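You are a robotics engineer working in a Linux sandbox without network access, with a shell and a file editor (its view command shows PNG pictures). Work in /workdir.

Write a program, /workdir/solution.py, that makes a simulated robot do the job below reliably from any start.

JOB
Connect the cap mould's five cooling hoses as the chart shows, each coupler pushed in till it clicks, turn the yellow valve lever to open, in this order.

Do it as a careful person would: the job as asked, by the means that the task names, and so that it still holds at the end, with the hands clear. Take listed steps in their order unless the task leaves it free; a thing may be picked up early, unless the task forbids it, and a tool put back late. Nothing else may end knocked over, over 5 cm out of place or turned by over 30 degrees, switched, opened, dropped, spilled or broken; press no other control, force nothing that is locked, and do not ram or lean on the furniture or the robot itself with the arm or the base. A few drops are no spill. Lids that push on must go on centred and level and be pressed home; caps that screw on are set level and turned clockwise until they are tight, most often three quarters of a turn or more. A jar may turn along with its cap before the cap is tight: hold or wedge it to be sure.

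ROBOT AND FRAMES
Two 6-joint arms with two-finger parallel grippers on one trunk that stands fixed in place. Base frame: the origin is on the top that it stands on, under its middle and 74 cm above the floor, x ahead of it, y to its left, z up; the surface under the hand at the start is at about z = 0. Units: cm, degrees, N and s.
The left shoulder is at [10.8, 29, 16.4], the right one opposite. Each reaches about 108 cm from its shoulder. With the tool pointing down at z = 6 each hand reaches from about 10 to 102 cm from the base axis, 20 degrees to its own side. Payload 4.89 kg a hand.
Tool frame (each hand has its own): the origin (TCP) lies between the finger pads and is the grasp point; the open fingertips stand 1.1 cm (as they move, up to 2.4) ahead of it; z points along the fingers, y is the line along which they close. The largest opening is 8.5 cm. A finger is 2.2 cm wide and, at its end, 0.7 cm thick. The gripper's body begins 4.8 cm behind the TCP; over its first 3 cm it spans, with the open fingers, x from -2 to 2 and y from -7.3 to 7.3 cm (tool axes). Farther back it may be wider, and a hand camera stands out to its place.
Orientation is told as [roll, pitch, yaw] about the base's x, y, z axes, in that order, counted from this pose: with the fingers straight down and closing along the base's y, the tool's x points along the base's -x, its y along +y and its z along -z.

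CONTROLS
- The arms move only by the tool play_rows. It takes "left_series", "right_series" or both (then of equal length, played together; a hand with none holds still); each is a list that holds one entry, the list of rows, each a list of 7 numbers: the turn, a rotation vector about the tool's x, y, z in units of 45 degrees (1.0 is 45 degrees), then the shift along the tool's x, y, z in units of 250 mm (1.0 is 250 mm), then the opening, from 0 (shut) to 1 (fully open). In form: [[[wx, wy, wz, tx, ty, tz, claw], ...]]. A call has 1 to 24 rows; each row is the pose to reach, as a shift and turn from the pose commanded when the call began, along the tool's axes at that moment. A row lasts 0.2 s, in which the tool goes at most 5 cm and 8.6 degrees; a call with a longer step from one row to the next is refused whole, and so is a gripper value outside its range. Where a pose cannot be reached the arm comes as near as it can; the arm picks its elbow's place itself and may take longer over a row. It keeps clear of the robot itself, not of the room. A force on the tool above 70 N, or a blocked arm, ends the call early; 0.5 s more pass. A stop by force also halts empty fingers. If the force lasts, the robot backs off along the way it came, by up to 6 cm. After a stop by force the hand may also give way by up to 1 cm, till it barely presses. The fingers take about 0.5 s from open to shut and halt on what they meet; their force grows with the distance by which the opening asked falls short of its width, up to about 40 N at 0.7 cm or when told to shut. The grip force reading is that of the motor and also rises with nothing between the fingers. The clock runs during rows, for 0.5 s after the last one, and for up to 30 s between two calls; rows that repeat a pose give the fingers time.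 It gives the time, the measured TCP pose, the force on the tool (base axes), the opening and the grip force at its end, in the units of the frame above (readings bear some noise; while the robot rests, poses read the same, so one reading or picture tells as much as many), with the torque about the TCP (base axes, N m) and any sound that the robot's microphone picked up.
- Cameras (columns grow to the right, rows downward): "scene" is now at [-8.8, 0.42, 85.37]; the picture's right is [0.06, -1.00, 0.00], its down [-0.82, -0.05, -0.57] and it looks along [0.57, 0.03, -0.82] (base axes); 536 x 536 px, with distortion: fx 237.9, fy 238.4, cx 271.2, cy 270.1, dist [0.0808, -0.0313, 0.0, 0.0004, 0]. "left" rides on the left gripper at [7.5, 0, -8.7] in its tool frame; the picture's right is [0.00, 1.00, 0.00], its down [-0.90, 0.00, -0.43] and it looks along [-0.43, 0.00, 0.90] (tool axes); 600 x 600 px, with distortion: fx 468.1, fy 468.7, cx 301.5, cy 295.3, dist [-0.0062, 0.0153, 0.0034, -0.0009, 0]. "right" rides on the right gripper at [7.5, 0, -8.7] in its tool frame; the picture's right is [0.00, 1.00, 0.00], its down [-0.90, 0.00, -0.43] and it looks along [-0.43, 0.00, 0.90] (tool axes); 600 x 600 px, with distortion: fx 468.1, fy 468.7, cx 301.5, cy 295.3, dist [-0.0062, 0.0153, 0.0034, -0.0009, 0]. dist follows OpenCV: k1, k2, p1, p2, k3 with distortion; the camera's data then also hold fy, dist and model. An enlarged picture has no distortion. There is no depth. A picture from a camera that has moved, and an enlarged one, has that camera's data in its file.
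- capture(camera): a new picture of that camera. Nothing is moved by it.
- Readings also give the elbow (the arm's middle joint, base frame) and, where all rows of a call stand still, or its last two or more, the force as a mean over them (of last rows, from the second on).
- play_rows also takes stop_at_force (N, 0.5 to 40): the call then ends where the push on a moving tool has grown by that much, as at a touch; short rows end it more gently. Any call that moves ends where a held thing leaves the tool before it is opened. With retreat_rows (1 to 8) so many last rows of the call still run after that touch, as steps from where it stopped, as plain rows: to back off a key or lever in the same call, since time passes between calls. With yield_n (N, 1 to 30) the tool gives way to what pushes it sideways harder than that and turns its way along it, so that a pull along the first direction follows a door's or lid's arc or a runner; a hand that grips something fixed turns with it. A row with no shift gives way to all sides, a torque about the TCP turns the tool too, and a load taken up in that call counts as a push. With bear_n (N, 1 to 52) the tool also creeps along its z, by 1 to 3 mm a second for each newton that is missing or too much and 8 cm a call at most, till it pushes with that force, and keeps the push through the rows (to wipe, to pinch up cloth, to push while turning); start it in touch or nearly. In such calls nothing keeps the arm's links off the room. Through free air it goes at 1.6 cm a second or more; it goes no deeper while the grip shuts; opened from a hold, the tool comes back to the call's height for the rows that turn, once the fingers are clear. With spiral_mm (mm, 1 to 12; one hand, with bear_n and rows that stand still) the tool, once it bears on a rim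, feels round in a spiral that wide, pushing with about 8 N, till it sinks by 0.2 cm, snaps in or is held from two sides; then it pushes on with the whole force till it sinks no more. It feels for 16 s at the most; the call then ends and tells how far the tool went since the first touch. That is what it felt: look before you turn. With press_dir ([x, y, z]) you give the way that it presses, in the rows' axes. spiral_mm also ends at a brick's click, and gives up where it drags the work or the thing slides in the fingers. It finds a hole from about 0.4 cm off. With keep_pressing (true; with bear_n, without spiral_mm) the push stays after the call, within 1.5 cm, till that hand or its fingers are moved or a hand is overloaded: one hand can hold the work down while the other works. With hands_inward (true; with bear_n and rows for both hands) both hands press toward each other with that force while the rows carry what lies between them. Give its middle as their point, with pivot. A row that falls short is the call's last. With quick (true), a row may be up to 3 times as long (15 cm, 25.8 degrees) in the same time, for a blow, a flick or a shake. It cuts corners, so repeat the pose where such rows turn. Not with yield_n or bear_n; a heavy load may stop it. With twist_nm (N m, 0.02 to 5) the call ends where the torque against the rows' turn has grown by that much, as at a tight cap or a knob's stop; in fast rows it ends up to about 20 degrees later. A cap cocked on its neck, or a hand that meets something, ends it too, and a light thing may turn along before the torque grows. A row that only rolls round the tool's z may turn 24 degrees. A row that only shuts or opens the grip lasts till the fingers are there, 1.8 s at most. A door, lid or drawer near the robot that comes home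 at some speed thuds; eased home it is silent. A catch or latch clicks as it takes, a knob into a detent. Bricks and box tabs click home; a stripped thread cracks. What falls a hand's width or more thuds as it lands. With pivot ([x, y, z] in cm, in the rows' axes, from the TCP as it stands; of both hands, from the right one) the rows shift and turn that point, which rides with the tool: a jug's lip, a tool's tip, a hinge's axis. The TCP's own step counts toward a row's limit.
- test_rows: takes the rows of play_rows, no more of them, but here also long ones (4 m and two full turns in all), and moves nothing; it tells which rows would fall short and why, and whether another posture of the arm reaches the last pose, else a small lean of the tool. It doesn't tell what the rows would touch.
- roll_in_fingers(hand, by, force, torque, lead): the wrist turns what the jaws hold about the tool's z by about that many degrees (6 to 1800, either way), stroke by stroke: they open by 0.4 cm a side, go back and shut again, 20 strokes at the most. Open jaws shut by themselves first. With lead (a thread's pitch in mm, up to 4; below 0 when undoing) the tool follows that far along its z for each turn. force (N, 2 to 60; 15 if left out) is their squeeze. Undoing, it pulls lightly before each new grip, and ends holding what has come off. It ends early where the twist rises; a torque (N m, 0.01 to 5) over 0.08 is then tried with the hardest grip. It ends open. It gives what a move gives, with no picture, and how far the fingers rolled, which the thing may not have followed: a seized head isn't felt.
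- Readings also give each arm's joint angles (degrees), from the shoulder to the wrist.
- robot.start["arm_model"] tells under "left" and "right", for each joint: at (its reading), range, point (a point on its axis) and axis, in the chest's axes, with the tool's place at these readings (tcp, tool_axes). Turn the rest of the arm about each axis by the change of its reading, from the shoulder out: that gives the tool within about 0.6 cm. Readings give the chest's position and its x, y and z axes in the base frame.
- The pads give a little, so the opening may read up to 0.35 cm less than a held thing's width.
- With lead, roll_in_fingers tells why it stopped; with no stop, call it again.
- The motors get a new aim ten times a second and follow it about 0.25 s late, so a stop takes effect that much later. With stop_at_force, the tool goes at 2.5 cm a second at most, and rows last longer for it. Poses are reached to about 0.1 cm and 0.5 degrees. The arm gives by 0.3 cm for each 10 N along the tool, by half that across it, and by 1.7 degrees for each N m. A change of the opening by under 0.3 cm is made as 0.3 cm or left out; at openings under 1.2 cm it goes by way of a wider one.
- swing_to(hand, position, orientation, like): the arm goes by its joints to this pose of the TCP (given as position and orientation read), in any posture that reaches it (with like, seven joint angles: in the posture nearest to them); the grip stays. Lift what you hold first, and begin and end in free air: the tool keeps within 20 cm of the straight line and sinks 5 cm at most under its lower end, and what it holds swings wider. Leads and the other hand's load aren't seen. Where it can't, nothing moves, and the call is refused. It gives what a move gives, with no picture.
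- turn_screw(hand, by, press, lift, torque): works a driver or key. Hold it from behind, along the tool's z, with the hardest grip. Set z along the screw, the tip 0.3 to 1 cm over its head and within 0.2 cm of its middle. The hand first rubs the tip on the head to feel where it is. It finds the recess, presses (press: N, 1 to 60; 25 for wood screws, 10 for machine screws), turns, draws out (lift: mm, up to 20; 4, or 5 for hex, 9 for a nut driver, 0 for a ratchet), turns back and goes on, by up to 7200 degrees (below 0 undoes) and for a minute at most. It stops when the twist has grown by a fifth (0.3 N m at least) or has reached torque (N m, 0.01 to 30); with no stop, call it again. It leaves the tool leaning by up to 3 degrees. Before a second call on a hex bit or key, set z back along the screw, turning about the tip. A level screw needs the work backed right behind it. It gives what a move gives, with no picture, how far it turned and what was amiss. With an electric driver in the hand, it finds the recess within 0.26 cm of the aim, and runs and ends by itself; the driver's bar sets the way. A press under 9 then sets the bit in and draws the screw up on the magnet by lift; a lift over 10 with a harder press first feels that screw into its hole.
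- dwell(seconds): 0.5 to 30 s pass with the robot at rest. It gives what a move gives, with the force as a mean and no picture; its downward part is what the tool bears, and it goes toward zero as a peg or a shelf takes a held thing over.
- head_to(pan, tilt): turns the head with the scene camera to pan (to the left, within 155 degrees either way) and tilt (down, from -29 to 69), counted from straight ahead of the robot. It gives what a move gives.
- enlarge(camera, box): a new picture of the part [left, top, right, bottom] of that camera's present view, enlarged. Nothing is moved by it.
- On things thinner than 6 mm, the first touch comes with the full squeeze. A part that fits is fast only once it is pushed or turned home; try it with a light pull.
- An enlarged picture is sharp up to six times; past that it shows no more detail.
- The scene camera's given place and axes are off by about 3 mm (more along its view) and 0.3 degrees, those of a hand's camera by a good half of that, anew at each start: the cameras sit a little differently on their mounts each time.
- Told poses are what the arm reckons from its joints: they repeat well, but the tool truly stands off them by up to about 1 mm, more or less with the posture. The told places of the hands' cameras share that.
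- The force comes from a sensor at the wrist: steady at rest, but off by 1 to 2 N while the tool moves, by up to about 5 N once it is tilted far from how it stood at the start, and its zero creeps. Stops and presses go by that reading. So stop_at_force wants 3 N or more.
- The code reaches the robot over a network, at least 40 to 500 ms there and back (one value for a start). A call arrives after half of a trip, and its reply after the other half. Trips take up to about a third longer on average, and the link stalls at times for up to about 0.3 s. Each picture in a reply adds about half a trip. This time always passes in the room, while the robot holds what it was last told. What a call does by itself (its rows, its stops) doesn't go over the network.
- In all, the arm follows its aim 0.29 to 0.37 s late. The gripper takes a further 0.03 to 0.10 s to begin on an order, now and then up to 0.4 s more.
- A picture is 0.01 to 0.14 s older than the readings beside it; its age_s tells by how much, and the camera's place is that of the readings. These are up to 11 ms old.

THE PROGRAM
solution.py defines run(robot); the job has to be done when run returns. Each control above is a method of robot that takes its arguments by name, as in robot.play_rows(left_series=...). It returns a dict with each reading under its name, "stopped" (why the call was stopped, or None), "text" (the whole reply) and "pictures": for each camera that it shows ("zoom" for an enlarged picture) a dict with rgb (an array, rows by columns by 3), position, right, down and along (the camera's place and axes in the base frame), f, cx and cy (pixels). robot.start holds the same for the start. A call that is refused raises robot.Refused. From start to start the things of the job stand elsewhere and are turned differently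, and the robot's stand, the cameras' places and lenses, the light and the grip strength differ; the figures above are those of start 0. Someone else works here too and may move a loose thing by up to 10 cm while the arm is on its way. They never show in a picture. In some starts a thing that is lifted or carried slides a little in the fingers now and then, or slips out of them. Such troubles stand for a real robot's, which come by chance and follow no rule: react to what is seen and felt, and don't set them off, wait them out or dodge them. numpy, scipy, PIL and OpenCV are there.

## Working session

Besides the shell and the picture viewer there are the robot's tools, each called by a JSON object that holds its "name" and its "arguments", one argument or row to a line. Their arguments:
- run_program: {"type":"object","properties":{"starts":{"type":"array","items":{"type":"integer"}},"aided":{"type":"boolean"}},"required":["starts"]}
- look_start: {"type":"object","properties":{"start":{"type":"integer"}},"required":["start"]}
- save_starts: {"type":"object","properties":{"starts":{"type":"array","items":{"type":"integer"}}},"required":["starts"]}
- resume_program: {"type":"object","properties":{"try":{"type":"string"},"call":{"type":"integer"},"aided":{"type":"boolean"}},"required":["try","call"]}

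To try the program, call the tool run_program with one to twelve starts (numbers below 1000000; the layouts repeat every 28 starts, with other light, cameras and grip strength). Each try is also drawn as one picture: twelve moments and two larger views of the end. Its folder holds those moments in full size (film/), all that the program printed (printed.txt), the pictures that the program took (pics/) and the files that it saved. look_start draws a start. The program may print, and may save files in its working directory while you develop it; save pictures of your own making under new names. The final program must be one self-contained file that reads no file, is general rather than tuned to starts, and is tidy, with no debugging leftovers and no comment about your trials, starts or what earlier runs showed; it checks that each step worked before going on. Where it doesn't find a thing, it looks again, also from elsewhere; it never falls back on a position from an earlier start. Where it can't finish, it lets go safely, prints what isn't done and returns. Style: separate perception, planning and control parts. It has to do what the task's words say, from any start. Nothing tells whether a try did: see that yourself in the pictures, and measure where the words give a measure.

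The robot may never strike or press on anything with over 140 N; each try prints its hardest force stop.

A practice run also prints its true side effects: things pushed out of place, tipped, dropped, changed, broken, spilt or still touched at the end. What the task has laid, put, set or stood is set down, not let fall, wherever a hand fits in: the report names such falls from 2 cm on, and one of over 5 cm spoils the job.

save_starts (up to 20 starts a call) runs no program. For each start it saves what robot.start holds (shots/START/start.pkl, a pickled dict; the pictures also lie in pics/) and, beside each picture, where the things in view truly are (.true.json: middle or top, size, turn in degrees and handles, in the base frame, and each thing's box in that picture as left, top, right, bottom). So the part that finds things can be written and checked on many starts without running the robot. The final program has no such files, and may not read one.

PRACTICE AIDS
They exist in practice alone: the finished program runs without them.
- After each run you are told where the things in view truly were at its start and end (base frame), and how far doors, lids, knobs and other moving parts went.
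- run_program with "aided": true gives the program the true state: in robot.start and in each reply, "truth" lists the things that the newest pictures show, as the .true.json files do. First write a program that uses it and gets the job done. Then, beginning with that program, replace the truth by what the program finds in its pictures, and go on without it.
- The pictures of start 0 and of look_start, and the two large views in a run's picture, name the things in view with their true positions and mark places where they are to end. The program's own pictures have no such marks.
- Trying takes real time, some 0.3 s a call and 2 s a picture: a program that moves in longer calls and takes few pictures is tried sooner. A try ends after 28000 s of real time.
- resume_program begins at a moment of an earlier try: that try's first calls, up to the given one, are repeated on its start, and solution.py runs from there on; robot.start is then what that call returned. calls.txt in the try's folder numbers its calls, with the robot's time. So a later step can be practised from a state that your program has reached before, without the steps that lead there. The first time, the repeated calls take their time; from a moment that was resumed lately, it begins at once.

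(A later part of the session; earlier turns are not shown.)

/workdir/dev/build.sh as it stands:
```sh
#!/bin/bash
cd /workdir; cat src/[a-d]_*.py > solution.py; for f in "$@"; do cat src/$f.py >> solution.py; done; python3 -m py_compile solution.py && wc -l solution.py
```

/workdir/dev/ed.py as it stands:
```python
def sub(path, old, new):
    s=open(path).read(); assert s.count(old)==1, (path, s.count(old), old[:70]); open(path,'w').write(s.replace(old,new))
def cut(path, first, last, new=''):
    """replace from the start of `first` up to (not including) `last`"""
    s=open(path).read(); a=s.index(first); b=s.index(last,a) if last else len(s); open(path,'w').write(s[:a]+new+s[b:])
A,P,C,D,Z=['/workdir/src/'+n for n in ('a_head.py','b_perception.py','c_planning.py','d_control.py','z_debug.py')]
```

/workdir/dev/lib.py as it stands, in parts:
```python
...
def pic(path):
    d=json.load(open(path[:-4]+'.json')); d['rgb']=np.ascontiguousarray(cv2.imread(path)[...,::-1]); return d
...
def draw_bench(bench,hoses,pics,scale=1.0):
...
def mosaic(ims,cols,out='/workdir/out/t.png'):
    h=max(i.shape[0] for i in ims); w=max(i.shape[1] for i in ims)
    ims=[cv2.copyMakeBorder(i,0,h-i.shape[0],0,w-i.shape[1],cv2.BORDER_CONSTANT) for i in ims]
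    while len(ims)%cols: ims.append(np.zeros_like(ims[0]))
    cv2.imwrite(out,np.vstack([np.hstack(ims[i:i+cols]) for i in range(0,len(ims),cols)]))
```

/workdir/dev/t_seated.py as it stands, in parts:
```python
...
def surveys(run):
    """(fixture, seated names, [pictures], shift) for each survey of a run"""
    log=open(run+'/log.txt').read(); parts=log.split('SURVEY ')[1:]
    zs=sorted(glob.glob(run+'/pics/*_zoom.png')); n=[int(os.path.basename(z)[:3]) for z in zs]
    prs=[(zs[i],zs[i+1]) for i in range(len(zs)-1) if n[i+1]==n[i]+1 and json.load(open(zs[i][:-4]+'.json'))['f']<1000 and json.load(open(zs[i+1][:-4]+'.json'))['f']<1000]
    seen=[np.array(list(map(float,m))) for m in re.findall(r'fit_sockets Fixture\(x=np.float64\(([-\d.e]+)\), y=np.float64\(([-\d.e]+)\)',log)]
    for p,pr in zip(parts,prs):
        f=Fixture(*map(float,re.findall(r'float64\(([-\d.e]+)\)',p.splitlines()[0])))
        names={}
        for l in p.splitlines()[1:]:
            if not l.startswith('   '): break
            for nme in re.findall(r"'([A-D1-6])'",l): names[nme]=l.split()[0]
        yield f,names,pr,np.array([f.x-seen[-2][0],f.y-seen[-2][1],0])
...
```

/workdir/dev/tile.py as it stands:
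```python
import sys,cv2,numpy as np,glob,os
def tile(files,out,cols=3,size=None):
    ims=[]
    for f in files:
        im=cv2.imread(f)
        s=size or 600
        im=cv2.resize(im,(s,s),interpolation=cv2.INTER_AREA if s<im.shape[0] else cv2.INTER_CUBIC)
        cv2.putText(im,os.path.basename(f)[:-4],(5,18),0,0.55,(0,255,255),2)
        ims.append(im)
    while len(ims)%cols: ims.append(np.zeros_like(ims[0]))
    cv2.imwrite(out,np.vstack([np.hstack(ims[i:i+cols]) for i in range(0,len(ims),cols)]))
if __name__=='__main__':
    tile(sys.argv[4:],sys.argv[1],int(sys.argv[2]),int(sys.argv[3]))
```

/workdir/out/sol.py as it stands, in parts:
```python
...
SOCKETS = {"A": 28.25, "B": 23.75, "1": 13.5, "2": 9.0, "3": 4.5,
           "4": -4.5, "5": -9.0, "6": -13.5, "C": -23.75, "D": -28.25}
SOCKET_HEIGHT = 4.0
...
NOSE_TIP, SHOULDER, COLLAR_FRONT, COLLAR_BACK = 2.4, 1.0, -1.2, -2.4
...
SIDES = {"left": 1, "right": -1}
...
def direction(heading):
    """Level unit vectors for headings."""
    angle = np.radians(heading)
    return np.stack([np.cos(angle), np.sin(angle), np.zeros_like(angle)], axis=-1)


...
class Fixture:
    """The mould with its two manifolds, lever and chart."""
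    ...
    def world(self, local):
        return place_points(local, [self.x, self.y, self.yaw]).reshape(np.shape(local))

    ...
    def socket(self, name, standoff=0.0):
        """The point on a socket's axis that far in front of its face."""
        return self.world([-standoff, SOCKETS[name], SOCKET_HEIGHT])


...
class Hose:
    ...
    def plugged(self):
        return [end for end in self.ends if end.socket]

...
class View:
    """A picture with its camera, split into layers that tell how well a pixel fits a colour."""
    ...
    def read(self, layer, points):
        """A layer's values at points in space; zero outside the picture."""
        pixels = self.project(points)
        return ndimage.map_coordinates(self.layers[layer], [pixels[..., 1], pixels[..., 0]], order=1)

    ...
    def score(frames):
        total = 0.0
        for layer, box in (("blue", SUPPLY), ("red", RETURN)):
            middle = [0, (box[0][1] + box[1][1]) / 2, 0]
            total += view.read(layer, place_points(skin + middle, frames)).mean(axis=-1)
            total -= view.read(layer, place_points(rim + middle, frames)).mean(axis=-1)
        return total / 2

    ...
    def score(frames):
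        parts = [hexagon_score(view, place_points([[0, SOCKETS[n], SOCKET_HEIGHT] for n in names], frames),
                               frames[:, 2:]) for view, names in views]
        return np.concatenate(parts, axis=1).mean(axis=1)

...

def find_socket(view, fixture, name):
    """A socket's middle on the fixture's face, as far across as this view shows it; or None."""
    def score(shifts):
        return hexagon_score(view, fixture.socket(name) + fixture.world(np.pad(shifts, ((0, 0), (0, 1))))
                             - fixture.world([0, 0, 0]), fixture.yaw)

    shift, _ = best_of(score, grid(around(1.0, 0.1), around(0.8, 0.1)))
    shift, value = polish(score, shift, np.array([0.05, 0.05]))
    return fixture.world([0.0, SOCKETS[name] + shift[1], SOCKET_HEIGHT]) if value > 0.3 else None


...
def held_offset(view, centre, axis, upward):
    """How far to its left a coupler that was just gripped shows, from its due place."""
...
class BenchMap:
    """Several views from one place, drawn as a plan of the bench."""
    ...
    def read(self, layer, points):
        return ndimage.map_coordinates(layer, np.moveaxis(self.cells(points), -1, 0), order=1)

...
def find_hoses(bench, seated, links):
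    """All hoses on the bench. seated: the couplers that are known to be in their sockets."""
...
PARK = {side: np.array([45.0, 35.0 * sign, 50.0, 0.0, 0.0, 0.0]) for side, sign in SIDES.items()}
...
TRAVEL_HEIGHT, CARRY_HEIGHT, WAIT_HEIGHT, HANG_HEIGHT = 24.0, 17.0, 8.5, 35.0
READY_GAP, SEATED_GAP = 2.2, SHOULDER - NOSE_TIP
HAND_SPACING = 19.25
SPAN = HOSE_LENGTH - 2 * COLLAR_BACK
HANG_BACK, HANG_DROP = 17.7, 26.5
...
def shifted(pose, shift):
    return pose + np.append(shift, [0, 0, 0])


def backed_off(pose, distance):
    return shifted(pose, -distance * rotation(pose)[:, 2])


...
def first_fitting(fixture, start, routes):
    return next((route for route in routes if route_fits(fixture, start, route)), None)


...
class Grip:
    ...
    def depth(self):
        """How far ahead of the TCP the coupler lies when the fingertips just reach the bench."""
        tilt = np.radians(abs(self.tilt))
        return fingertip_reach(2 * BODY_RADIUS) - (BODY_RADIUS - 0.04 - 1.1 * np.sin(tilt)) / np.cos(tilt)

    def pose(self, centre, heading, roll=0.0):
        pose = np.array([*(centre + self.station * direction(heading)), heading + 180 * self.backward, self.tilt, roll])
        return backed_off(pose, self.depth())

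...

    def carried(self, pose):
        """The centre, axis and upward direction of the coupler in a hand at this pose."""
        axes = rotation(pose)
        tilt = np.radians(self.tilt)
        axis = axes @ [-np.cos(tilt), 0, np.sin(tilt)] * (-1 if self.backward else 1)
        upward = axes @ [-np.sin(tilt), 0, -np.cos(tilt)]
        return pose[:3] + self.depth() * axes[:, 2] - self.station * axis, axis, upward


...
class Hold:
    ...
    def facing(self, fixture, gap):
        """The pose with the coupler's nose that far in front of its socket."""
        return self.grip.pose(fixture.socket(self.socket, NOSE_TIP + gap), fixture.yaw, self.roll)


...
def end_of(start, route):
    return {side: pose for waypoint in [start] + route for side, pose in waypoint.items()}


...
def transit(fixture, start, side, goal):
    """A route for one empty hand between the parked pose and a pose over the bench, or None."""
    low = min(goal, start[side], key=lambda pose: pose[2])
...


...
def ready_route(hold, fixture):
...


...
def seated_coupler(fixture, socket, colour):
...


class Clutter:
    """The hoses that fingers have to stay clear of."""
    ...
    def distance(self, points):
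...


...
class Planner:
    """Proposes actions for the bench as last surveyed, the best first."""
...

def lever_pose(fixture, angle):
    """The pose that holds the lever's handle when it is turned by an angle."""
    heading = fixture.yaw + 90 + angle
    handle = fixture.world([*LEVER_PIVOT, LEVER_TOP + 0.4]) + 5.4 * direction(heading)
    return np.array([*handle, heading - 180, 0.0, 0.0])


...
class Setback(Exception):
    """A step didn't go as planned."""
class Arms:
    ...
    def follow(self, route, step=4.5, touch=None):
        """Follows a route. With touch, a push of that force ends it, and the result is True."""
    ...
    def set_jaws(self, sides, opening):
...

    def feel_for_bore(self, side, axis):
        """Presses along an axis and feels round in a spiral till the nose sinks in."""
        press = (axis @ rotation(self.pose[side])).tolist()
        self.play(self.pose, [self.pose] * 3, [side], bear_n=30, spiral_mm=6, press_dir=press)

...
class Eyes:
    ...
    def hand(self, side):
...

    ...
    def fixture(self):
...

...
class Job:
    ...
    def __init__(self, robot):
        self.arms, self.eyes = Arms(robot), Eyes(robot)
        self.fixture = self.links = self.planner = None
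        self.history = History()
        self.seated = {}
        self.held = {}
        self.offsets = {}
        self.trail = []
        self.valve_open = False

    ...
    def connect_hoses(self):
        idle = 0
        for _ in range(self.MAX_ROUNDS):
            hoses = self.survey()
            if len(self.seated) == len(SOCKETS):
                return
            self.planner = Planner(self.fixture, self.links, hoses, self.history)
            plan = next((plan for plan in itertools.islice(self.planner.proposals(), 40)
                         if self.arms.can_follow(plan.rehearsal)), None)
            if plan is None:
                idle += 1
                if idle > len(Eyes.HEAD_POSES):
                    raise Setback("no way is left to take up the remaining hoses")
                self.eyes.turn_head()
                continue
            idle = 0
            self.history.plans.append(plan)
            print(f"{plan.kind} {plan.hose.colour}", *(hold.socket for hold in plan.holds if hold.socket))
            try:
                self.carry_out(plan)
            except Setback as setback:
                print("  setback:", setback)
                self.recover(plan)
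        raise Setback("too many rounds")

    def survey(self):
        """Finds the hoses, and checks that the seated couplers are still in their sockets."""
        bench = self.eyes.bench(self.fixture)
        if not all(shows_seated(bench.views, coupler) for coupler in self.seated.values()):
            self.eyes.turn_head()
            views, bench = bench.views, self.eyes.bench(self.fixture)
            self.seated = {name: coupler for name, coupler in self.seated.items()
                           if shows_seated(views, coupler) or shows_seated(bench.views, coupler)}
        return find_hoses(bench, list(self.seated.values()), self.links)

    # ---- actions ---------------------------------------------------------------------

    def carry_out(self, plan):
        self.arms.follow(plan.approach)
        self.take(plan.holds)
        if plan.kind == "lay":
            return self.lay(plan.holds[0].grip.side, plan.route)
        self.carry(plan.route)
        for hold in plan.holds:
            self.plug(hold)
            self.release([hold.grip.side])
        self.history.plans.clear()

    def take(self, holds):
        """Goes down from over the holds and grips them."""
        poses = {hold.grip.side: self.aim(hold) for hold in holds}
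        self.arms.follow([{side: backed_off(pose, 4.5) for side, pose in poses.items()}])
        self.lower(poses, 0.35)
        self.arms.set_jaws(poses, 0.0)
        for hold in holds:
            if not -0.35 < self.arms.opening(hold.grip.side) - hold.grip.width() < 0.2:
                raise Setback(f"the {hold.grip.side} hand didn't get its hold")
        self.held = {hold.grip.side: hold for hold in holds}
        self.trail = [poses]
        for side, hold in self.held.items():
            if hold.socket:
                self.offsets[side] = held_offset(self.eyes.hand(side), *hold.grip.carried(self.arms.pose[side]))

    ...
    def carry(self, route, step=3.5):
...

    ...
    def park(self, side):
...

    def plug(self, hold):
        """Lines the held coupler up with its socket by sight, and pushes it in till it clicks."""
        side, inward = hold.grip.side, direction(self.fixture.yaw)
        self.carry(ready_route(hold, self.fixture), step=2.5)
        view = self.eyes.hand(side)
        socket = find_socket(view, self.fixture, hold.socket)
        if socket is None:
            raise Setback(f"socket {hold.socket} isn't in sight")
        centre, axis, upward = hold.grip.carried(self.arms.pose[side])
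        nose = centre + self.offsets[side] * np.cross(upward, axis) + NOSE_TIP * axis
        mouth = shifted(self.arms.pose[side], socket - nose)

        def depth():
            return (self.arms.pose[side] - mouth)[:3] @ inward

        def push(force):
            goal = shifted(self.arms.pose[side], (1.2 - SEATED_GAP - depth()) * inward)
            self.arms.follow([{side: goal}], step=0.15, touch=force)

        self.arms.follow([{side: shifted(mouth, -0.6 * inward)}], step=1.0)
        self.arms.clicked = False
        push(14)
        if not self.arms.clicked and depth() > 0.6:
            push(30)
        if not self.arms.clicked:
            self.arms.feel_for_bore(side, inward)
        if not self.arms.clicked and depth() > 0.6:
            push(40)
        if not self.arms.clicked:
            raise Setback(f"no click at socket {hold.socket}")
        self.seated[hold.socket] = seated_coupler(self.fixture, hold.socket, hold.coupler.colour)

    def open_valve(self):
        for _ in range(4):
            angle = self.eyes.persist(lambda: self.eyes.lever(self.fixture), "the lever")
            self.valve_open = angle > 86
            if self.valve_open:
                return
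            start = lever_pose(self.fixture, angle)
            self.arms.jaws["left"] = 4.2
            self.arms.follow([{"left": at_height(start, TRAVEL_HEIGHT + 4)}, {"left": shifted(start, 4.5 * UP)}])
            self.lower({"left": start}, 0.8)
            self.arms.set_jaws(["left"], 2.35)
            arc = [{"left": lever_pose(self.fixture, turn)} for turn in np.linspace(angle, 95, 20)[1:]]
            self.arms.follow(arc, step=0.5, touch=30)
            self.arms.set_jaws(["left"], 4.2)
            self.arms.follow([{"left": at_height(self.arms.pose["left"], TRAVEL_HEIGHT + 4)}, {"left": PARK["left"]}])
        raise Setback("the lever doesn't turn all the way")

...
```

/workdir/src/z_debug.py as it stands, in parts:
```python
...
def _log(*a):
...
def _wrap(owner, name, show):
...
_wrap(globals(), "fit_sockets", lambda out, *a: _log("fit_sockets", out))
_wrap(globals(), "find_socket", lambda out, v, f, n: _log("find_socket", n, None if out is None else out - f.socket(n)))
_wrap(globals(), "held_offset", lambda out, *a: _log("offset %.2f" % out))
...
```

```bash
cd /workdir; cat > dev/t_off.py <<'E'
import re,glob,sys,numpy as np
for run in sorted(glob.glob('/workdir/runs/'+sys.argv[1])):
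    L=open(run+'/log.txt').read().splitlines(); out={'l':[],'r':[]}; sides=[]; offs={}
    for i,l in enumerate(L):
        if l.startswith('PLAN'): sides=[s[0] for s in re.findall(r"side='(\w+)'",l)]; k=0
        if l.startswith('offset'): offs[sides[k]]=float(l.split()[1]); k+=1
        if l.startswith('find_socket') and '[' in l:
            sy=float(l.split('[')[1].split()[1]); n=l.split()[1]
            T=[]
            for m in L[i+1:]:
                if m.startswith('edges'): continue
                if not m.startswith('t'): break
                g=re.search(r' ([lr]) \[([^\]]*)\]',m); T.append((g.group(1),list(map(float,g.group(2).split())),m))
                if 'snap' in m: break
            s=T[0][0]; out[s].append('%s%+.2f/%+.2f/%+.2f%s'%(n,sy,offs[s],T[-1][1][1]-T[0][1][1],'*' if any('spiral' in t[2] for t in T) else ''))
    for s in out: print(run[-7:],s,*out[s])
E
python3 dev/t_off.py '01[45]_*'
```

```text
start14 l B+0.08/+0.02/-0.01 A+0.10/-0.03/-0.08 3+0.10/+0.00/-0.10 6+0.11/-0.02/-0.02
start14 r 1-0.06/-0.02/+0.05 2-0.07/-0.01/+0.05 4-0.07/-0.02/+0.09 C-0.04/-0.03/+0.06
start30 l 6+0.06/-0.07/-0.07 B+0.07/-0.04/+0.02 A+0.05/-0.14/-0.08 3+0.01/-0.07/+0.00 5+0.06/-0.08/-0.05 1+0.02/-0.05/+0.07
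start30 r C+0.09/-0.04/+0.05 1+0.07/-0.09/+0.06 2+0.11/-0.02/+0.01 4+0.08/-0.05/+0.00 D+0.08/-0.08/+0.05
start32 l 6-0.12/+0.10/+0.04 B-0.07/+0.15/+0.06 5-0.15/+0.15/+0.09 A-0.08/+0.15/+0.15 3-0.12/+0.15/+0.09
start32 r C-0.02/+0.08/+0.06 1-0.04/+0.04/+0.04 D-0.06/+0.05/+0.08* 2-0.01/+0.07/+0.04 4-0.02/+0.00/+0.01*
start36 l 6+0.06/+0.15/+0.02 B+0.02/+0.10/+0.02 1+0.05/+0.01/-0.06 5+0.07/+0.11/+0.07 3+0.02/+0.11/+0.08
start36 r C+0.03/-0.00/-0.03 1+0.00/+0.02/+0.07 D+0.01/-0.01/+0.06 4+0.01/+0.03/+0.08
start37 l B-0.06/+0.02/+0.01 6-0.06/+0.06/+0.05 A-0.02/+0.03/+0.04* 5-0.05/+0.02/+0.02 3+0.00/+0.03/+0.07
start37 r 1-0.05/-0.00/+0.00* C-0.01/-0.02/-0.02* 2-0.04/-0.01/-0.01 D-0.04/-0.01/+0.05* 4-0.01/-0.04/-0.05*
start39 l 6-0.17/-0.06/+0.06 B-0.15/-0.06/+0.13 5-0.16/-0.06/+0.06 A-0.13/-0.11/+0.06 3-0.17/-0.06/+0.10
start39 r C+0.22/+0.20/-0.03 1+0.20/+0.18/+0.05 D+0.18/+0.16/+0.01 2+0.18/+0.17/+0.05 5+0.23/+0.22/+0.01 4+0.16/+0.19/+0.04
start46 l B+0.18/+0.11/+0.03 A+0.16/+0.14/+0.11 6+0.19/+0.13/+0.04 5+0.17/+0.11/-0.01 3+0.19/+0.09/+0.05
start46 r 1+0.00/-0.20/+0.00 2+0.00/-0.12/+0.00 C-0.05/-0.18/-0.04 D-0.06/-0.13/+0.02 4+0.01/-0.12/+0.01 5-0.03/-0.10/-0.04*
start48 l B+0.03/+0.05/+0.00 A+0.05/+0.07/+0.00 6+0.05/+0.02/-0.13 5+0.06/+0.02/-0.08 3+0.03/+0.03/-0.05
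start48 r 1+0.02/+0.04/-0.07* 2-0.01/+0.06/+0.12* C+0.01/-0.01/-0.05 D-0.05/+0.06/-0.01 4-0.02/+0.01/-0.03*
start52 l B+0.15/+0.13/-0.04 A+0.15/+0.15/-0.04 6+0.17/+0.22/+0.00 3+0.18/+0.13/-0.04 5+0.19/+0.14/-0.04
start52 r 1-0.09/-0.03/+0.04 2-0.03/-0.08/-0.11 C-0.07/-0.03/-0.02 4-0.08/-0.07/-0.09 D-0.07/-0.05/+0.03
start53 l B+0.14/+0.05/-0.14 A+0.15/+0.01/-0.08 6+0.12/+0.02/-0.08 5+0.13/+0.02/-0.12 3+0.13/+0.05/-0.15
start53 r 1-0.11/-0.18/-0.05 2-0.11/-0.20/+0.02 C-0.12/-0.18/+0.00 D-0.10/-0.17/+0.03 4-0.11/-0.22/+0.06
start54 l B-0.36/-0.28/+0.02 A-0.40/-0.33/-0.03 A-0.40/-0.31/-0.01 6-0.41/-0.28/+0.00 5-0.41/-0.31/+0.01 3-0.40/-0.28/+0.02
start54 r 1+0.06/+0.19/+0.05 2+0.09/+0.17/+0.08 C+0.06/+0.14/+0.04 D+0.06/+0.19/+0.08 4+0.09/+0.20/+0.07
_start6 l 6+0.05/+0.07/+0.05 B+0.05/+0.07/+0.04 3+0.05/+0.06/+0.04 4+0.04/-0.01/+0.00 A+0.02/+0.05/-0.02 5+0.04/+0.07/+0.10
_start6 r C+0.05/-0.01/+0.04 1+0.00/+0.00/+0.12 4+0.00/-0.00/+0.02 2-0.02/-0.02/+0.04 D+0.03/+0.01/+0.04
start14 l B+0.08/-0.01/-0.15 A+0.10/+0.01/-0.06 6+0.11/-0.02/-0.09 5+0.10/-0.09/+38.50* 5+0.08/+0.00/-0.10* 3+0.10/+0.00/-0.05
start14 r 1-0.05/-0.00/+0.04 2-0.08/+0.00/+0.09 C-0.08/-0.00/+0.08 D-0.07/-0.06/+0.06 D-0.04/-0.17/-0.18* 4-0.05/-0.01/+0.01
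start26 l 6+0.07/-0.06/+0.07 B+0.04/-0.05/+0.08 A+0.05/-0.07/+0.06 5+0.02/-0.05/+0.12 3+0.00/-0.08/+0.02
start26 r C+0.11/-0.17/+0.01 1+0.03/-0.10/+0.02 2+0.05/-0.09/+0.11 D+0.12/-0.15/-0.04 4+0.06/-0.12/-0.03
start36 l 6+0.02/+0.14/+0.05 5+0.00/+0.11/+0.08 B-0.01/+0.13/+0.00 A+0.00/+0.12/+0.02 3-0.00/+0.10/+0.06
start36 r C-0.02/-0.03/-0.02 D-0.03/+0.01/+0.03 1-0.03/-0.01/+0.01 2-0.02/+0.02/+0.00 4-0.00/-0.05/-0.01
start49 l B-0.00/+0.08/+0.01 6-0.02/+0.03/-0.07 A+0.00/+0.02/+0.01 5-0.04/+0.06/-0.03 3-0.01/+0.06/+0.07
start49 r 1+0.01/-0.04/-0.08* C-0.04/-0.04/+0.03 2+0.00/-0.01/+0.05 D-0.01/-0.06/-0.05 4+0.00/-0.01/+0.04
```

```bash
cd /workdir; cat > dev/t_off2.py <<'E'
import re,glob,sys,numpy as np
S={"A": 28.25, "B": 23.75, "1": 13.5, "2": 9.0, "3": 4.5,"4": -4.5, "5": -9.0, "6": -13.5, "C": -23.75, "D": -28.25}
R=[];Z=[]
for run in sorted(glob.glob('/workdir/runs/'+sys.argv[1])):
    txt=open(run+'/log.txt').read(); L=txt.splitlines(); sides=[]; offs={}; hist={'l':[],'r':[]}
    if 'SURVEY' not in txt: continue
    fx,fy,fa=map(float,re.findall(r'float64\(([-\d.e]+)\)',txt.split('SURVEY ')[1].splitlines()[0])); c=min((-9.5,-4.5,.5,5.5),key=lambda v:abs(v-fy)); F=min((36,41,46),key=lambda v:abs(v-fx))
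    rr=[]
    for i,l in enumerate(L):
        if l.startswith('PLAN'): sides=[s[0] for s in re.findall(r"side='(\w+)'",l)]; k=0
        if l.startswith('offset'): offs[sides[k]]=float(l.split()[1]); hist[sides[k]].append(offs[sides[k]]); k+=1
        if l.startswith('find_socket') and '[' in l:
            sy=float(l.split('[')[1].split()[1]); n=l.split()[1]; T=[]
            for m in L[i+1:]:
                if m.startswith('edges'): continue
                if not m.startswith('t'): break
                g=re.search(r' ([lr]) \[([^\]]*)\]',m); T.append((g.group(1),list(map(float,g.group(2).split())),m))
                if 'snap' in m: break
            if 'snap' not in T[-1][2] or T[-1][1][0]<F-3 or len(T)>4: continue
            s=T[0][0]; roll=T[-1][1][5]
            if abs(roll)>5: continue
            y=T[-1][1][1]-S[n]
            rr.append([c-y,fy-y,fy+sy-y,fy+sy-offs[s]-y,fy+sy-np.median(hist[s])-y,fy+0.5*(sy-offs[s])-y,T[0][1][1]-S[n]-y])
            Z.append([T[0][1][2]-T[-1][1][2],T[0][1][0]-F,T[1][1][0]-F])
    print(run[-11:],'fx %.2f fy %.2f'%(fx-F,fy-c),np.round(np.std(rr,0),2),np.round(np.abs(rr).max(0),2)); R+=rr
R=np.array(R); print('truth, fixture, +socket, -offset, -median, half, actual'); print(np.sqrt((R**2).mean(0)).round(3),np.abs(R).max(0).round(2)); print(np.percentile(Z,[0,10,50,90,100],axis=0).round(2))
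E
python3 dev/t_off2.py '01[345]_*'
```

```text
Traceback (most recent call last):
  File "/workdir/dev/t_off2.py", line 19, in <module>
    if 'snap' not in T[-1][2] or T[-1][1][0]<F-3 or len(T)>4: continue
                     ~^^^^
IndexError: list index out of range
```

```bash
cd /workdir; python3 dev/t_off2.py '01[45]_*'
```

```text
014_start14 fx 0.11 fy 0.00 [0.03 0.03 0.05 0.04 0.04 0.02 0.06] [0.05 0.05 0.08 0.1  0.09 0.04 0.1 ]
014_start30 fx 0.01 fy -0.13 [0.02 0.02 0.02 0.02 0.02 0.01 0.05] [0.04 0.15 0.1  0.05 0.04 0.07 0.08]
014_start32 fx -0.03 fy 0.10 [0.06 0.06 0.02 0.04 0.03 0.02 0.04] [0.08 0.18 0.06 0.13 0.13 0.05 0.15]
014_start36 fx -0.10 fy 0.03 [0.03 0.03 0.05 0.03 0.03 0.02 0.05] [0.05 0.05 0.12 0.06 0.06 0.04 0.08]
014_start37 fx -0.01 fy -0.01 [0.02 0.02 0.03 0.06 0.05 0.04 0.04] [0.05 0.04 0.07 0.13 0.11 0.07 0.07]
014_start39 fx -0.10 fy -0.04 [0.03 0.03 0.15 0.03 0.04 0.02 0.04] [0.09 0.06 0.2  0.11 0.11 0.05 0.13]
014_start46 fx 0.10 fy -0.06 [0.03 0.03 0.12 0.03 0.03 0.02 0.04] [0.08 0.14 0.15 0.06 0.06 0.08 0.11]
014_start48 fx 0.06 fy 0.05 [0.02 0.02 0.05 0.05 0.05 0.03 0.06] [0.04 0.07 0.12 0.1  0.07 0.08 0.13]
014_start52 fx -0.26 fy 0.04 [0.01 0.01 0.12 0.04 0.04 0.02 0.04] [0.02 0.05 0.24 0.1  0.1  0.08 0.11]
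014_start53 fx 0.12 fy -0.08 [0.03 0.03 0.15 0.04 0.04 0.03 0.07] [0.05 0.12 0.24 0.06 0.08 0.09 0.15]
014_start54 fx 0.04 fy 0.07 [0.03 0.03 0.21 0.03 0.03 0.03 0.04] [0.07 0.14 0.3  0.06 0.05 0.09 0.08]
/014_start6 fx -0.11 fy -0.05 [0.03 0.03 0.04 0.03 0.03 0.03 0.04] [0.1  0.07 0.1  0.07 0.1  0.06 0.12]
015_start14 fx 0.11 fy 0.00 [0.02 0.02 0.07 0.07 0.07 0.03 0.09] [0.04 0.04 0.09 0.13 0.1  0.07 0.18]
015_start26 fx 0.06 fy -0.24 [0.04 0.04 0.01 0.03 0.03 0.01 0.05] [0.08 0.28 0.16 0.09 0.1  0.15 0.12]
015_start36 fx -0.12 fy 0.06 [0.04 0.04 0.05 0.04 0.03 0.02 0.03] [0.07 0.11 0.11 0.06 0.06 0.06 0.08]
015_start49 fx -0.20 fy 0.02 [0.02 0.02 0.02 0.03 0.04 0.02 0.04] [0.05 0.04 0.03 0.06 0.06 0.02 0.07]
truth, fixture, +socket, -offset, -median, half, actual
[0.035 0.085 0.111 0.053 0.052 0.051 0.062] [0.1  0.28 0.3  0.13 0.13 0.15 0.18]
[[-0.13 -4.67 -3.6 ]
 [-0.06 -4.46 -2.93]
 [ 0.02 -4.18 -2.69]
 [ 0.09 -3.85 -2.5 ]
 [ 0.29 -3.65 -2.37]]
```

```bash
cd /workdir/dev; cat > t_show.py <<'E'
from t_seated import *
run='/workdir/runs/'+sys.argv[1]; S=list(surveys(run)); ims=[]
for k in map(int,sys.argv[2:]):
    f,names,pr,shift=S[k]; P=[pic(p) for p in pr]; b=BenchMap([View(p,shift) for p in P],f)
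    from t_plan import LINKS
    H=find_hoses(b,[seated_coupler(f,n,c) for n,c in names.items()],LINKS)
    print(k,pr[0][-12:],[(h.colour,[e.socket or np.round(e.centre[:2],1).tolist() for e in h.ends]) for h in H])
    ims.append(draw_bench(b,H,P,0.9)[60:,:])
mosaic(ims,2 if len(ims)>1 else 1)
E
python3 t_show.py 015_start14 6 7 8 9
```

```text
6 164_zoom.png [('blue', ['A', '2']), ('blue', ['1', 'B']), ('red', ['C', '6']), ('red', [[11.7, 5.3], [21.5, -28.0]]), ('black', [[17.1, -5.0], [5.9, 27.8]])]
7 178_zoom.png [('blue', ['A', '2']), ('blue', ['1', 'B']), ('red', ['6', 'C']), ('red', [[25.5, -29.4], [23.5, 5.0]]), ('black', [[17.1, -5.0], [5.9, 27.8]])]
8 226_zoom.png [('blue', ['A', '2']), ('blue', ['1', 'B']), ('red', ['C', '6']), ('red', [[26.2, 4.5], [25.8, -29.8]]), ('red', ['D']), ('black', [[5.9, 27.8], [17.1, -5.0]])]
9 230_zoom.png [('blue', ['2', 'A']), ('blue', ['B', '1']), ('red', ['C', '6']), ('red', [[25.8, -29.9], [26.1, 4.5]]), ('black', [[17.0, -5.1]])]
```

View /workdir/out/t.png

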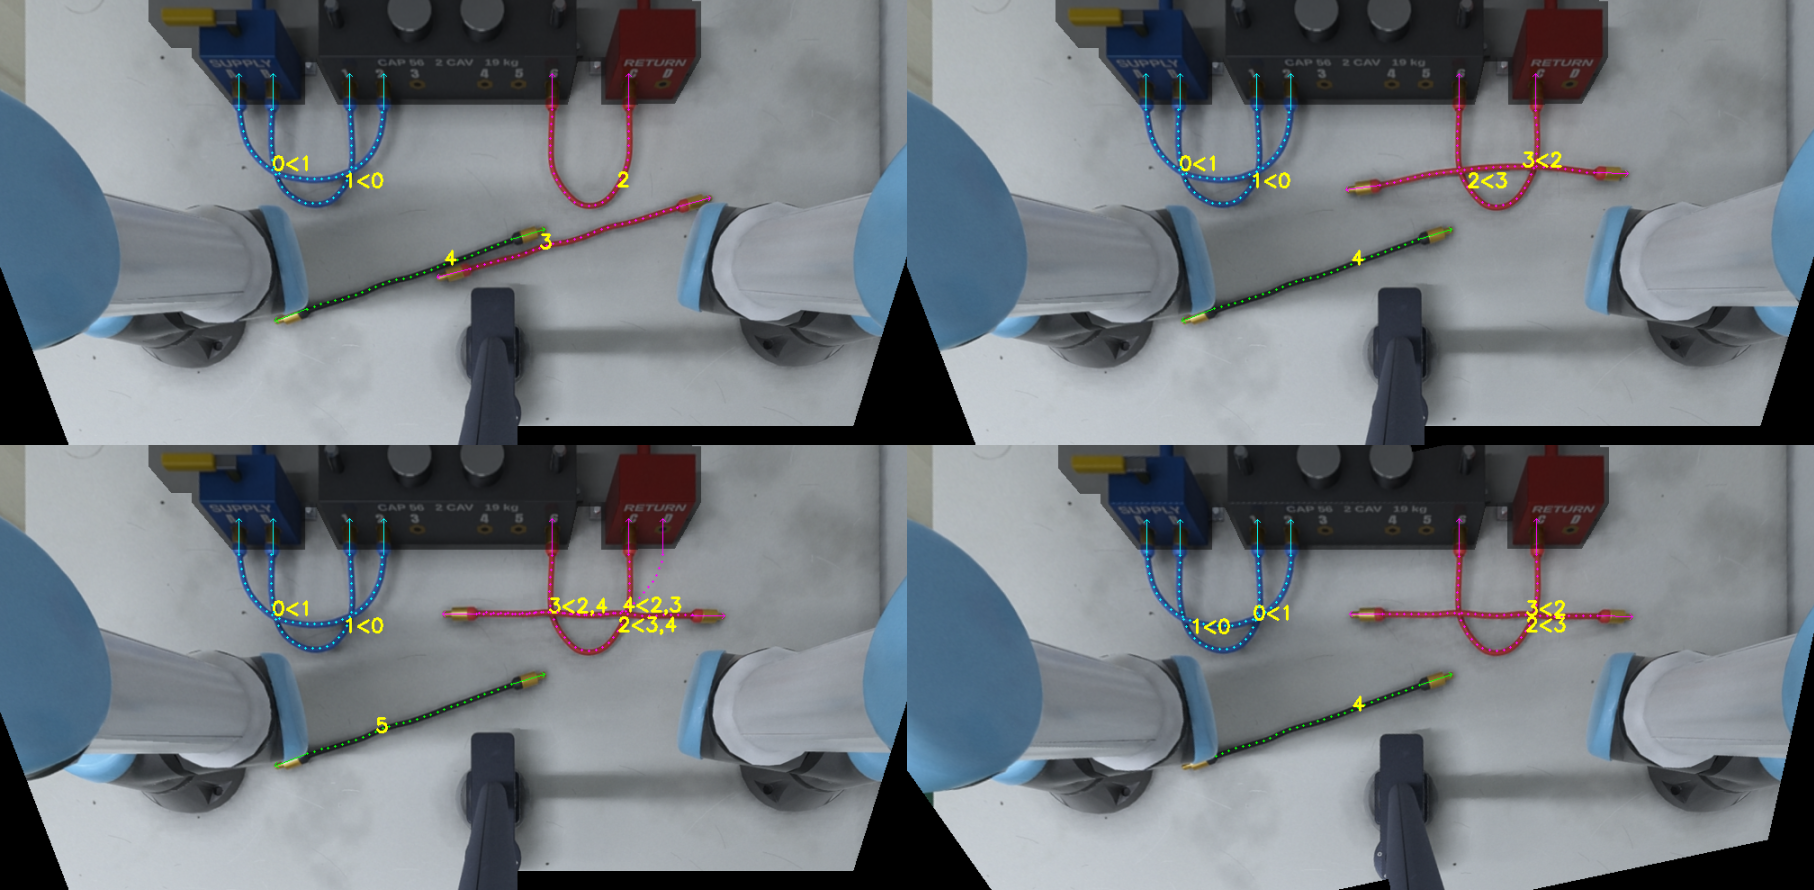

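```bash
cd /workdir; ls runs/015_start14/pics/*zoom.png | sed 's/.*\///' | tr '\n' ' '; grep -n "enlarge" runs/015_start14/calls.txt | sed -n 18,26p | cut -c1-150
```

```text
004_zoom.png 005_zoom.png 006_zoom.png 015_zoom.png 016_zoom.png 034_zoom.png 035_zoom.png 071_zoom.png 072_zoom.png 087_zoom.png 088_zoom.png 119_zoom.png 120_zoom.png 133_zoom.png 134_zoom.png 164_zoom.png 165_zoom.png 178_zoom.png 179_zoom.png 212_zoom.png 214_zoom.png 226_zoom.png 227_zoom.png 230_zoom.png 231_zoom.png 261_zoom.png 262_zoom.png 275_zoom.png 276_zoom.png 304_zoom.png 305_zoom.png 306_zoom.png 314_zoom.png 144:144 384.4 s enlarge
145:145 385.1 s enlarge
175:175 471.1 s enlarge
176:176 471.8 s enlarge
187:187 506.8 s enlarge
188:188 507.6 s enlarge
191:191 511.2 s enlarge
192:192 511.9 s enlarge
220:220 587.7 s enlarge
```

```bash
cd /workdir; sed -i 's/n\[i+1\]==n\[i\]+1/n[i+1]<=n[i]+2/' dev/t_seated.py; python3 dev/tile.py out/t.png 2 700 runs/015_start14/pics/212_zoom.png runs/015_start14/pics/214_zoom.png
```

```text
(no output)
```

View /workdir/out/t.png

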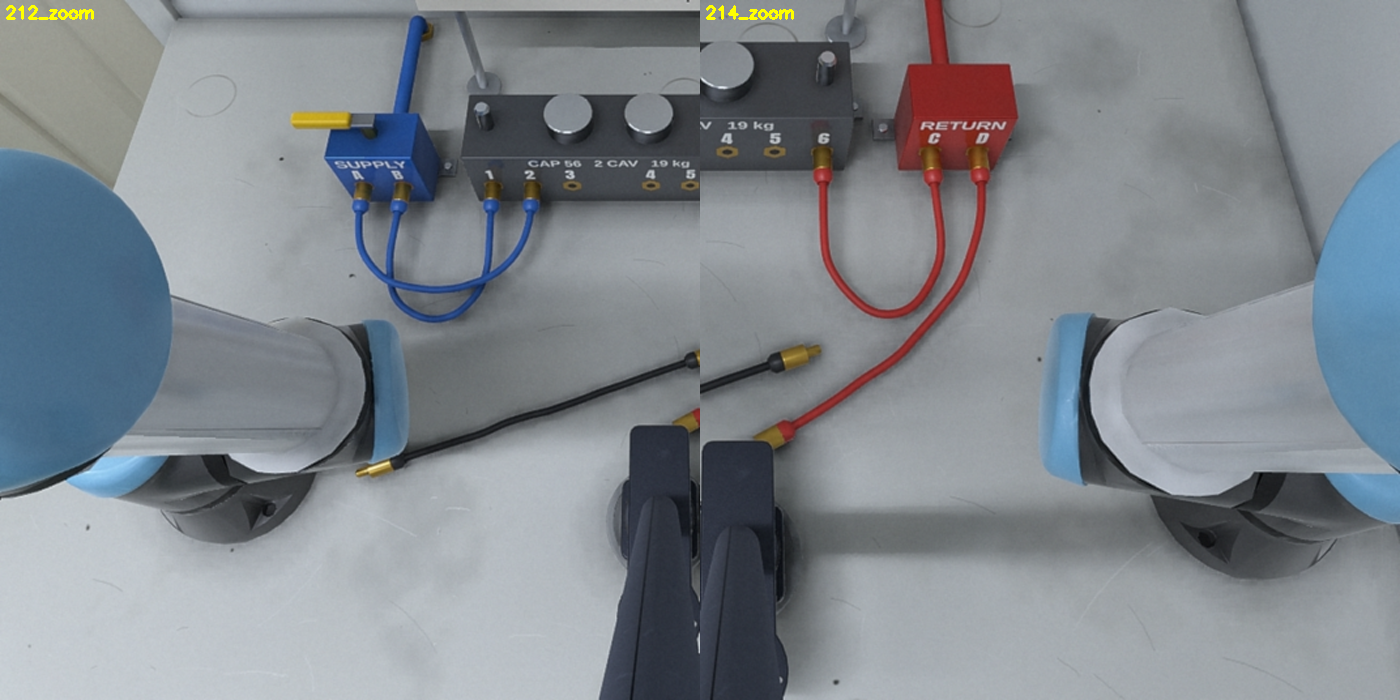

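```bash
cd /workdir; python3 - <<'E'
import sys; sys.path.insert(0,'dev')
from ed import *
cut(D,'    def plug(self, hold):','    def open_valve','''    def plug(self, hold):
        """Lines the held coupler up with its socket by sight, and pushes it in till it clicks."""
        arms, side, inward = self.arms, hold.grip.side, direction(self.fixture.yaw)
        self.carry(ready_route(hold, self.fixture), step=2.5)
        mouth = shifted(hold.facing(self.fixture, 0.0), self.misalignment(hold) * direction(self.fixture.yaw + 90))

        def travel():
            return hold.grip.pinch(arms.pose[side]) - hold.grip.pinch(mouth)

        def push(force):
            if not arms.clicked:
                goal = shifted(mouth, travel() + (OVERTRAVEL - SEATED_GAP - travel() @ inward) * inward)
                arms.follow([{side: goal}], step=0.15, touch=force)

        arms.follow([{side: shifted(mouth, -0.6 * inward)}], step=1.0)
        arms.clicked = False
        push(14)
        if travel() @ inward > ENTERED:
            push(30)
        if not arms.clicked:
            arms.feel_for_bore(side, inward)
            arms.follow([{side: shifted(mouth, travel())}], step=0.5, touch=20)
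        for force in (30, 40):
            if travel() @ inward > ENTERED:
                push(force)
        if not arms.clicked:
            raise Setback(f"no click at socket {hold.socket}")
        self.seated[hold.socket] = seated_coupler(self.fixture, hold.socket, hold.coupler.colour)

    def misalignment(self, hold):
        """How far to the left of its due place a hand has to go to meet its socket.

        What the camera's mount adds shows on the held couplers too, and is taken off. The rest
        is weighed against the fixture's place, which is known nearly as well.
        """
        offset = socket_offset(self.eyes.hand(hold.grip.side), self.fixture, hold.socket)
        if offset is None:
            raise Setback(f"socket {hold.socket} isn't in sight")
        return 0.75 * (offset - np.median(self.offsets[hold.grip.side]))

''')
sub(D,"        self.offsets = {}\n","        self.offsets = {side: [] for side in SIDES}\n")
sub(D,"self.offsets[side] = held_offset(self.eyes.hand(side), *hold.grip.carried(self.arms.pose[side]))","self.offsets[side].append(held_offset(self.eyes.hand(side), *hold.grip.carried(self.arms.pose[side])))")
sub(D,"bear_n=30, spiral_mm=6","bear_n=10, spiral_mm=6")
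sub(C,"READY_GAP, SEATED_GAP = 2.2, SHOULDER - NOSE_TIP\n","READY_GAP, SEATED_GAP = 2.2, SHOULDER - NOSE_TIP\nENTERED, OVERTRAVEL = 0.5, 1.8\n")
sub(C,'''    def carried(self, pose):''','''    def pinch(self, pose):
        """The point on the coupler's axis that lies between the pads."""
        return backed_off(pose, -self.depth())[:3]

    def carried(self, pose):''')
sub(C,"return pose[:3] + self.depth() * axes[:, 2] - self.station * axis, axis, upward","return self.pinch(pose) - self.station * axis, axis, upward")
cut(P,'def find_socket','    def score(shifts):','''def socket_offset(view, fixture, name):
    """How far to the left of its due place a socket shows, or None if it isn't seen."""
''')
sub(P,"    return fixture.world([0.0, SOCKETS[name] + shift[1], SOCKET_HEIGHT]) if value > 0.3 else None","    return shift[1] if value > 0.3 else None")
sub(Z,'''_wrap(globals(), "find_socket", lambda out, v, f, n: _log("find_socket", n, None if out is None else out - f.socket(n)))''','''_wrap(globals(), "socket_offset", lambda out, v, f, n: _log("find_socket", n, None if out is None else np.array([0, out, 0])))''')

sub(D,'''        return find_hoses(bench, list(self.seated.values()), self.links)
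''','''        return find_hoses(bench, list(self.seated.values()), self.links)

    def search(self, hoses):
        """Adds the hoses that the hands' cameras see where the robot hides the bench from its head."""
        for side in SIDES:
            route = lookout_route(self.fixture, self.arms.pose, side)
            if route and len(hoses) < len(self.links):
                self.arms.follow(route)
                bench = BenchMap([self.eyes.hand(side)], self.fixture)
                self.park(side)
                hoses = hoses + [hose for hose in find_hoses(bench, list(self.seated.values()), self.links)
                                 if not hose.plugged() and np.median(Clutter(hoses).distance(hose.line)) > 1.2]
        return hoses
''')
sub(D,'''            self.planner = Planner(self.fixture, self.links, hoses, self.history)
''','''            self.planner = Planner(self.fixture, self.links, self.search(hoses) if idle else hoses, self.history)
''')
sub(C,'''def lever_pose(''','''def lookout_route(fixture, start, side):
    """A route to where a hand's camera sees the bench between the post and its arm's base, or None."""
    sign = SIDES[side]
    routes = ([{side: np.array([x, 10.0 * sign, height, 90.0 * sign, 0.0, 0.0])}] for x in (22, 26) for height in (42, 34))
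    return first_fitting(fixture, start, routes)


def lever_pose(''')
E
cat >> src/z_debug.py <<'E'
E
cat > src/y_faults.py <<'E'


# ------------------------------------------------------------------ development only: injected faults, chosen by the start's fixture
_state = {"connect": 0, "lay": 0, "plug": 0, "hide": True}
def _drop(job, side):
    jaws = job.arms.jaws[side]
    job.arms.set_jaws([side], 3.5); job.arms.set_jaws([side], jaws)
def _loosen(job, side, gap=1.86):
    job.arms.set_jaws([side], gap); job.arms.set_jaws([side], 0.0)
_old_plug, _old_carry, _old_survey = Job.plug, Job.carry, Job.survey
def _plug(self, hold):
    _state["plug"] += 1
    n = _state["plug"]
    if n == 2: print("FAULT drop second"); _drop(self, hold.grip.side)
    if n == 5: print("FAULT drop first"); _drop(self, hold.grip.side)
    if n == 8: print("FAULT drop both"); [_drop(self, s) for s in list(self.held)]
    if n == 11: print("FAULT loosen"); _loosen(self, hold.grip.side)
    return _old_plug(self, hold)
Job.plug = _plug
_old_lay = Job.lay
def _lay(self, side, route):
    _state["lay"] += 1
    if _state["lay"] == 4 and len(route) > 6:
        print("FAULT drop in lay"); self.carry(route[:4], step=3.0); _drop(self, side); route = route[4:]
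    return _old_lay(self, side, route)
Job.lay = _lay
def _survey(self):
    hoses = _old_survey(self)
    if _state["hide"] and len(self.seated) == 8 and any(h.colour == "black" and not h.plugged() for h in hoses):
        _state["hide"] = _state["hide"] + 1 if _state["hide"] < 2 else False
        print("FAULT hide black"); return [h for h in hoses if h.colour != "black"]
    return hoses
Job.survey = _survey
E
dev/build.sh y_faults z_debug; cd dev; python3 - <<'E'
from why import *
for fx,c in ((36,5.5),(46,-9.5),(41,.5)):
    f=Fixture(fx,c,0.)
    for s in SIDES:
        r=lookout_route(f,PARK,s); print(fx,c,s,r, r and bool(transit(f,end_of(PARK,r),s,PARK[s])))
E
```

```text
1777 solution.py
36 5.5 left [{'left': array([22., 10., 42., 90.,  0.,  0.])}] True
36 5.5 right None None
46 -9.5 left [{'left': array([22., 10., 42., 90.,  0.,  0.])}] True
46 -9.5 right [{'right': array([ 22., -10.,  42., -90.,   0.,   0.])}] True
41 0.5 left [{'left': array([22., 10., 42., 90.,  0.,  0.])}] True
41 0.5 right [{'right': array([ 22., -10.,  42., -90.,   0.,   0.])}] True
```

```bash
cd /workdir && ls && wc -l src/*.py solution.py && cat src/y_faults.py
```

```text
__pycache__
bak
dev
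out
pics
runs
shots
solution.py
src
start0
   139 src/a_head.py
   448 src/b_perception.py
   681 src/c_planning.py
   443 src/d_control.py
    33 src/y_faults.py
    33 src/z_debug.py
  1777 solution.py
  3554 total


# ------------------------------------------------------------------ development only: injected faults, chosen by the start's fixture
_state = {"connect": 0, "lay": 0, "plug": 0, "hide": True}
def _drop(job, side):
    jaws = job.arms.jaws[side]
    job.arms.set_jaws([side], 3.5); job.arms.set_jaws([side], jaws)
def _loosen(job, side, gap=1.86):
    job.arms.set_jaws([side], gap); job.arms.set_jaws([side], 0.0)
_old_plug, _old_carry, _old_survey = Job.plug, Job.carry, Job.survey
def _plug(self, hold):
    _state["plug"] += 1
    n = _state["plug"]
    if n == 2: print("FAULT drop second"); _drop(self, hold.grip.side)
    if n == 5: print("FAULT drop first"); _drop(self, hold.grip.side)
    if n == 8: print("FAULT drop both"); [_drop(self, s) for s in list(self.held)]
    if n == 11: print("FAULT loosen"); _loosen(self, hold.grip.side)
    return _old_plug(self, hold)
Job.plug = _plug
_old_lay = Job.lay
def _lay(self, side, route):
    _state["lay"] += 1
    if _state["lay"] == 4 and len(route) > 6:
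        print("FAULT drop in lay"); self.carry(route[:4], step=3.0); _drop(self, side); route = route[4:]
    return _old_lay(self, side, route)
Job.lay = _lay
def _survey(self):
    hoses = _old_survey(self)
    if _state["hide"] and len(self.seated) == 8 and any(h.colour == "black" and not h.plugged() for h in hoses):
        _state["hide"] = _state["hide"] + 1 if _state["hide"] < 2 else False
        print("FAULT hide black"); return [h for h in hoses if h.colour != "black"]
    return hoses
Job.survey = _survey
```

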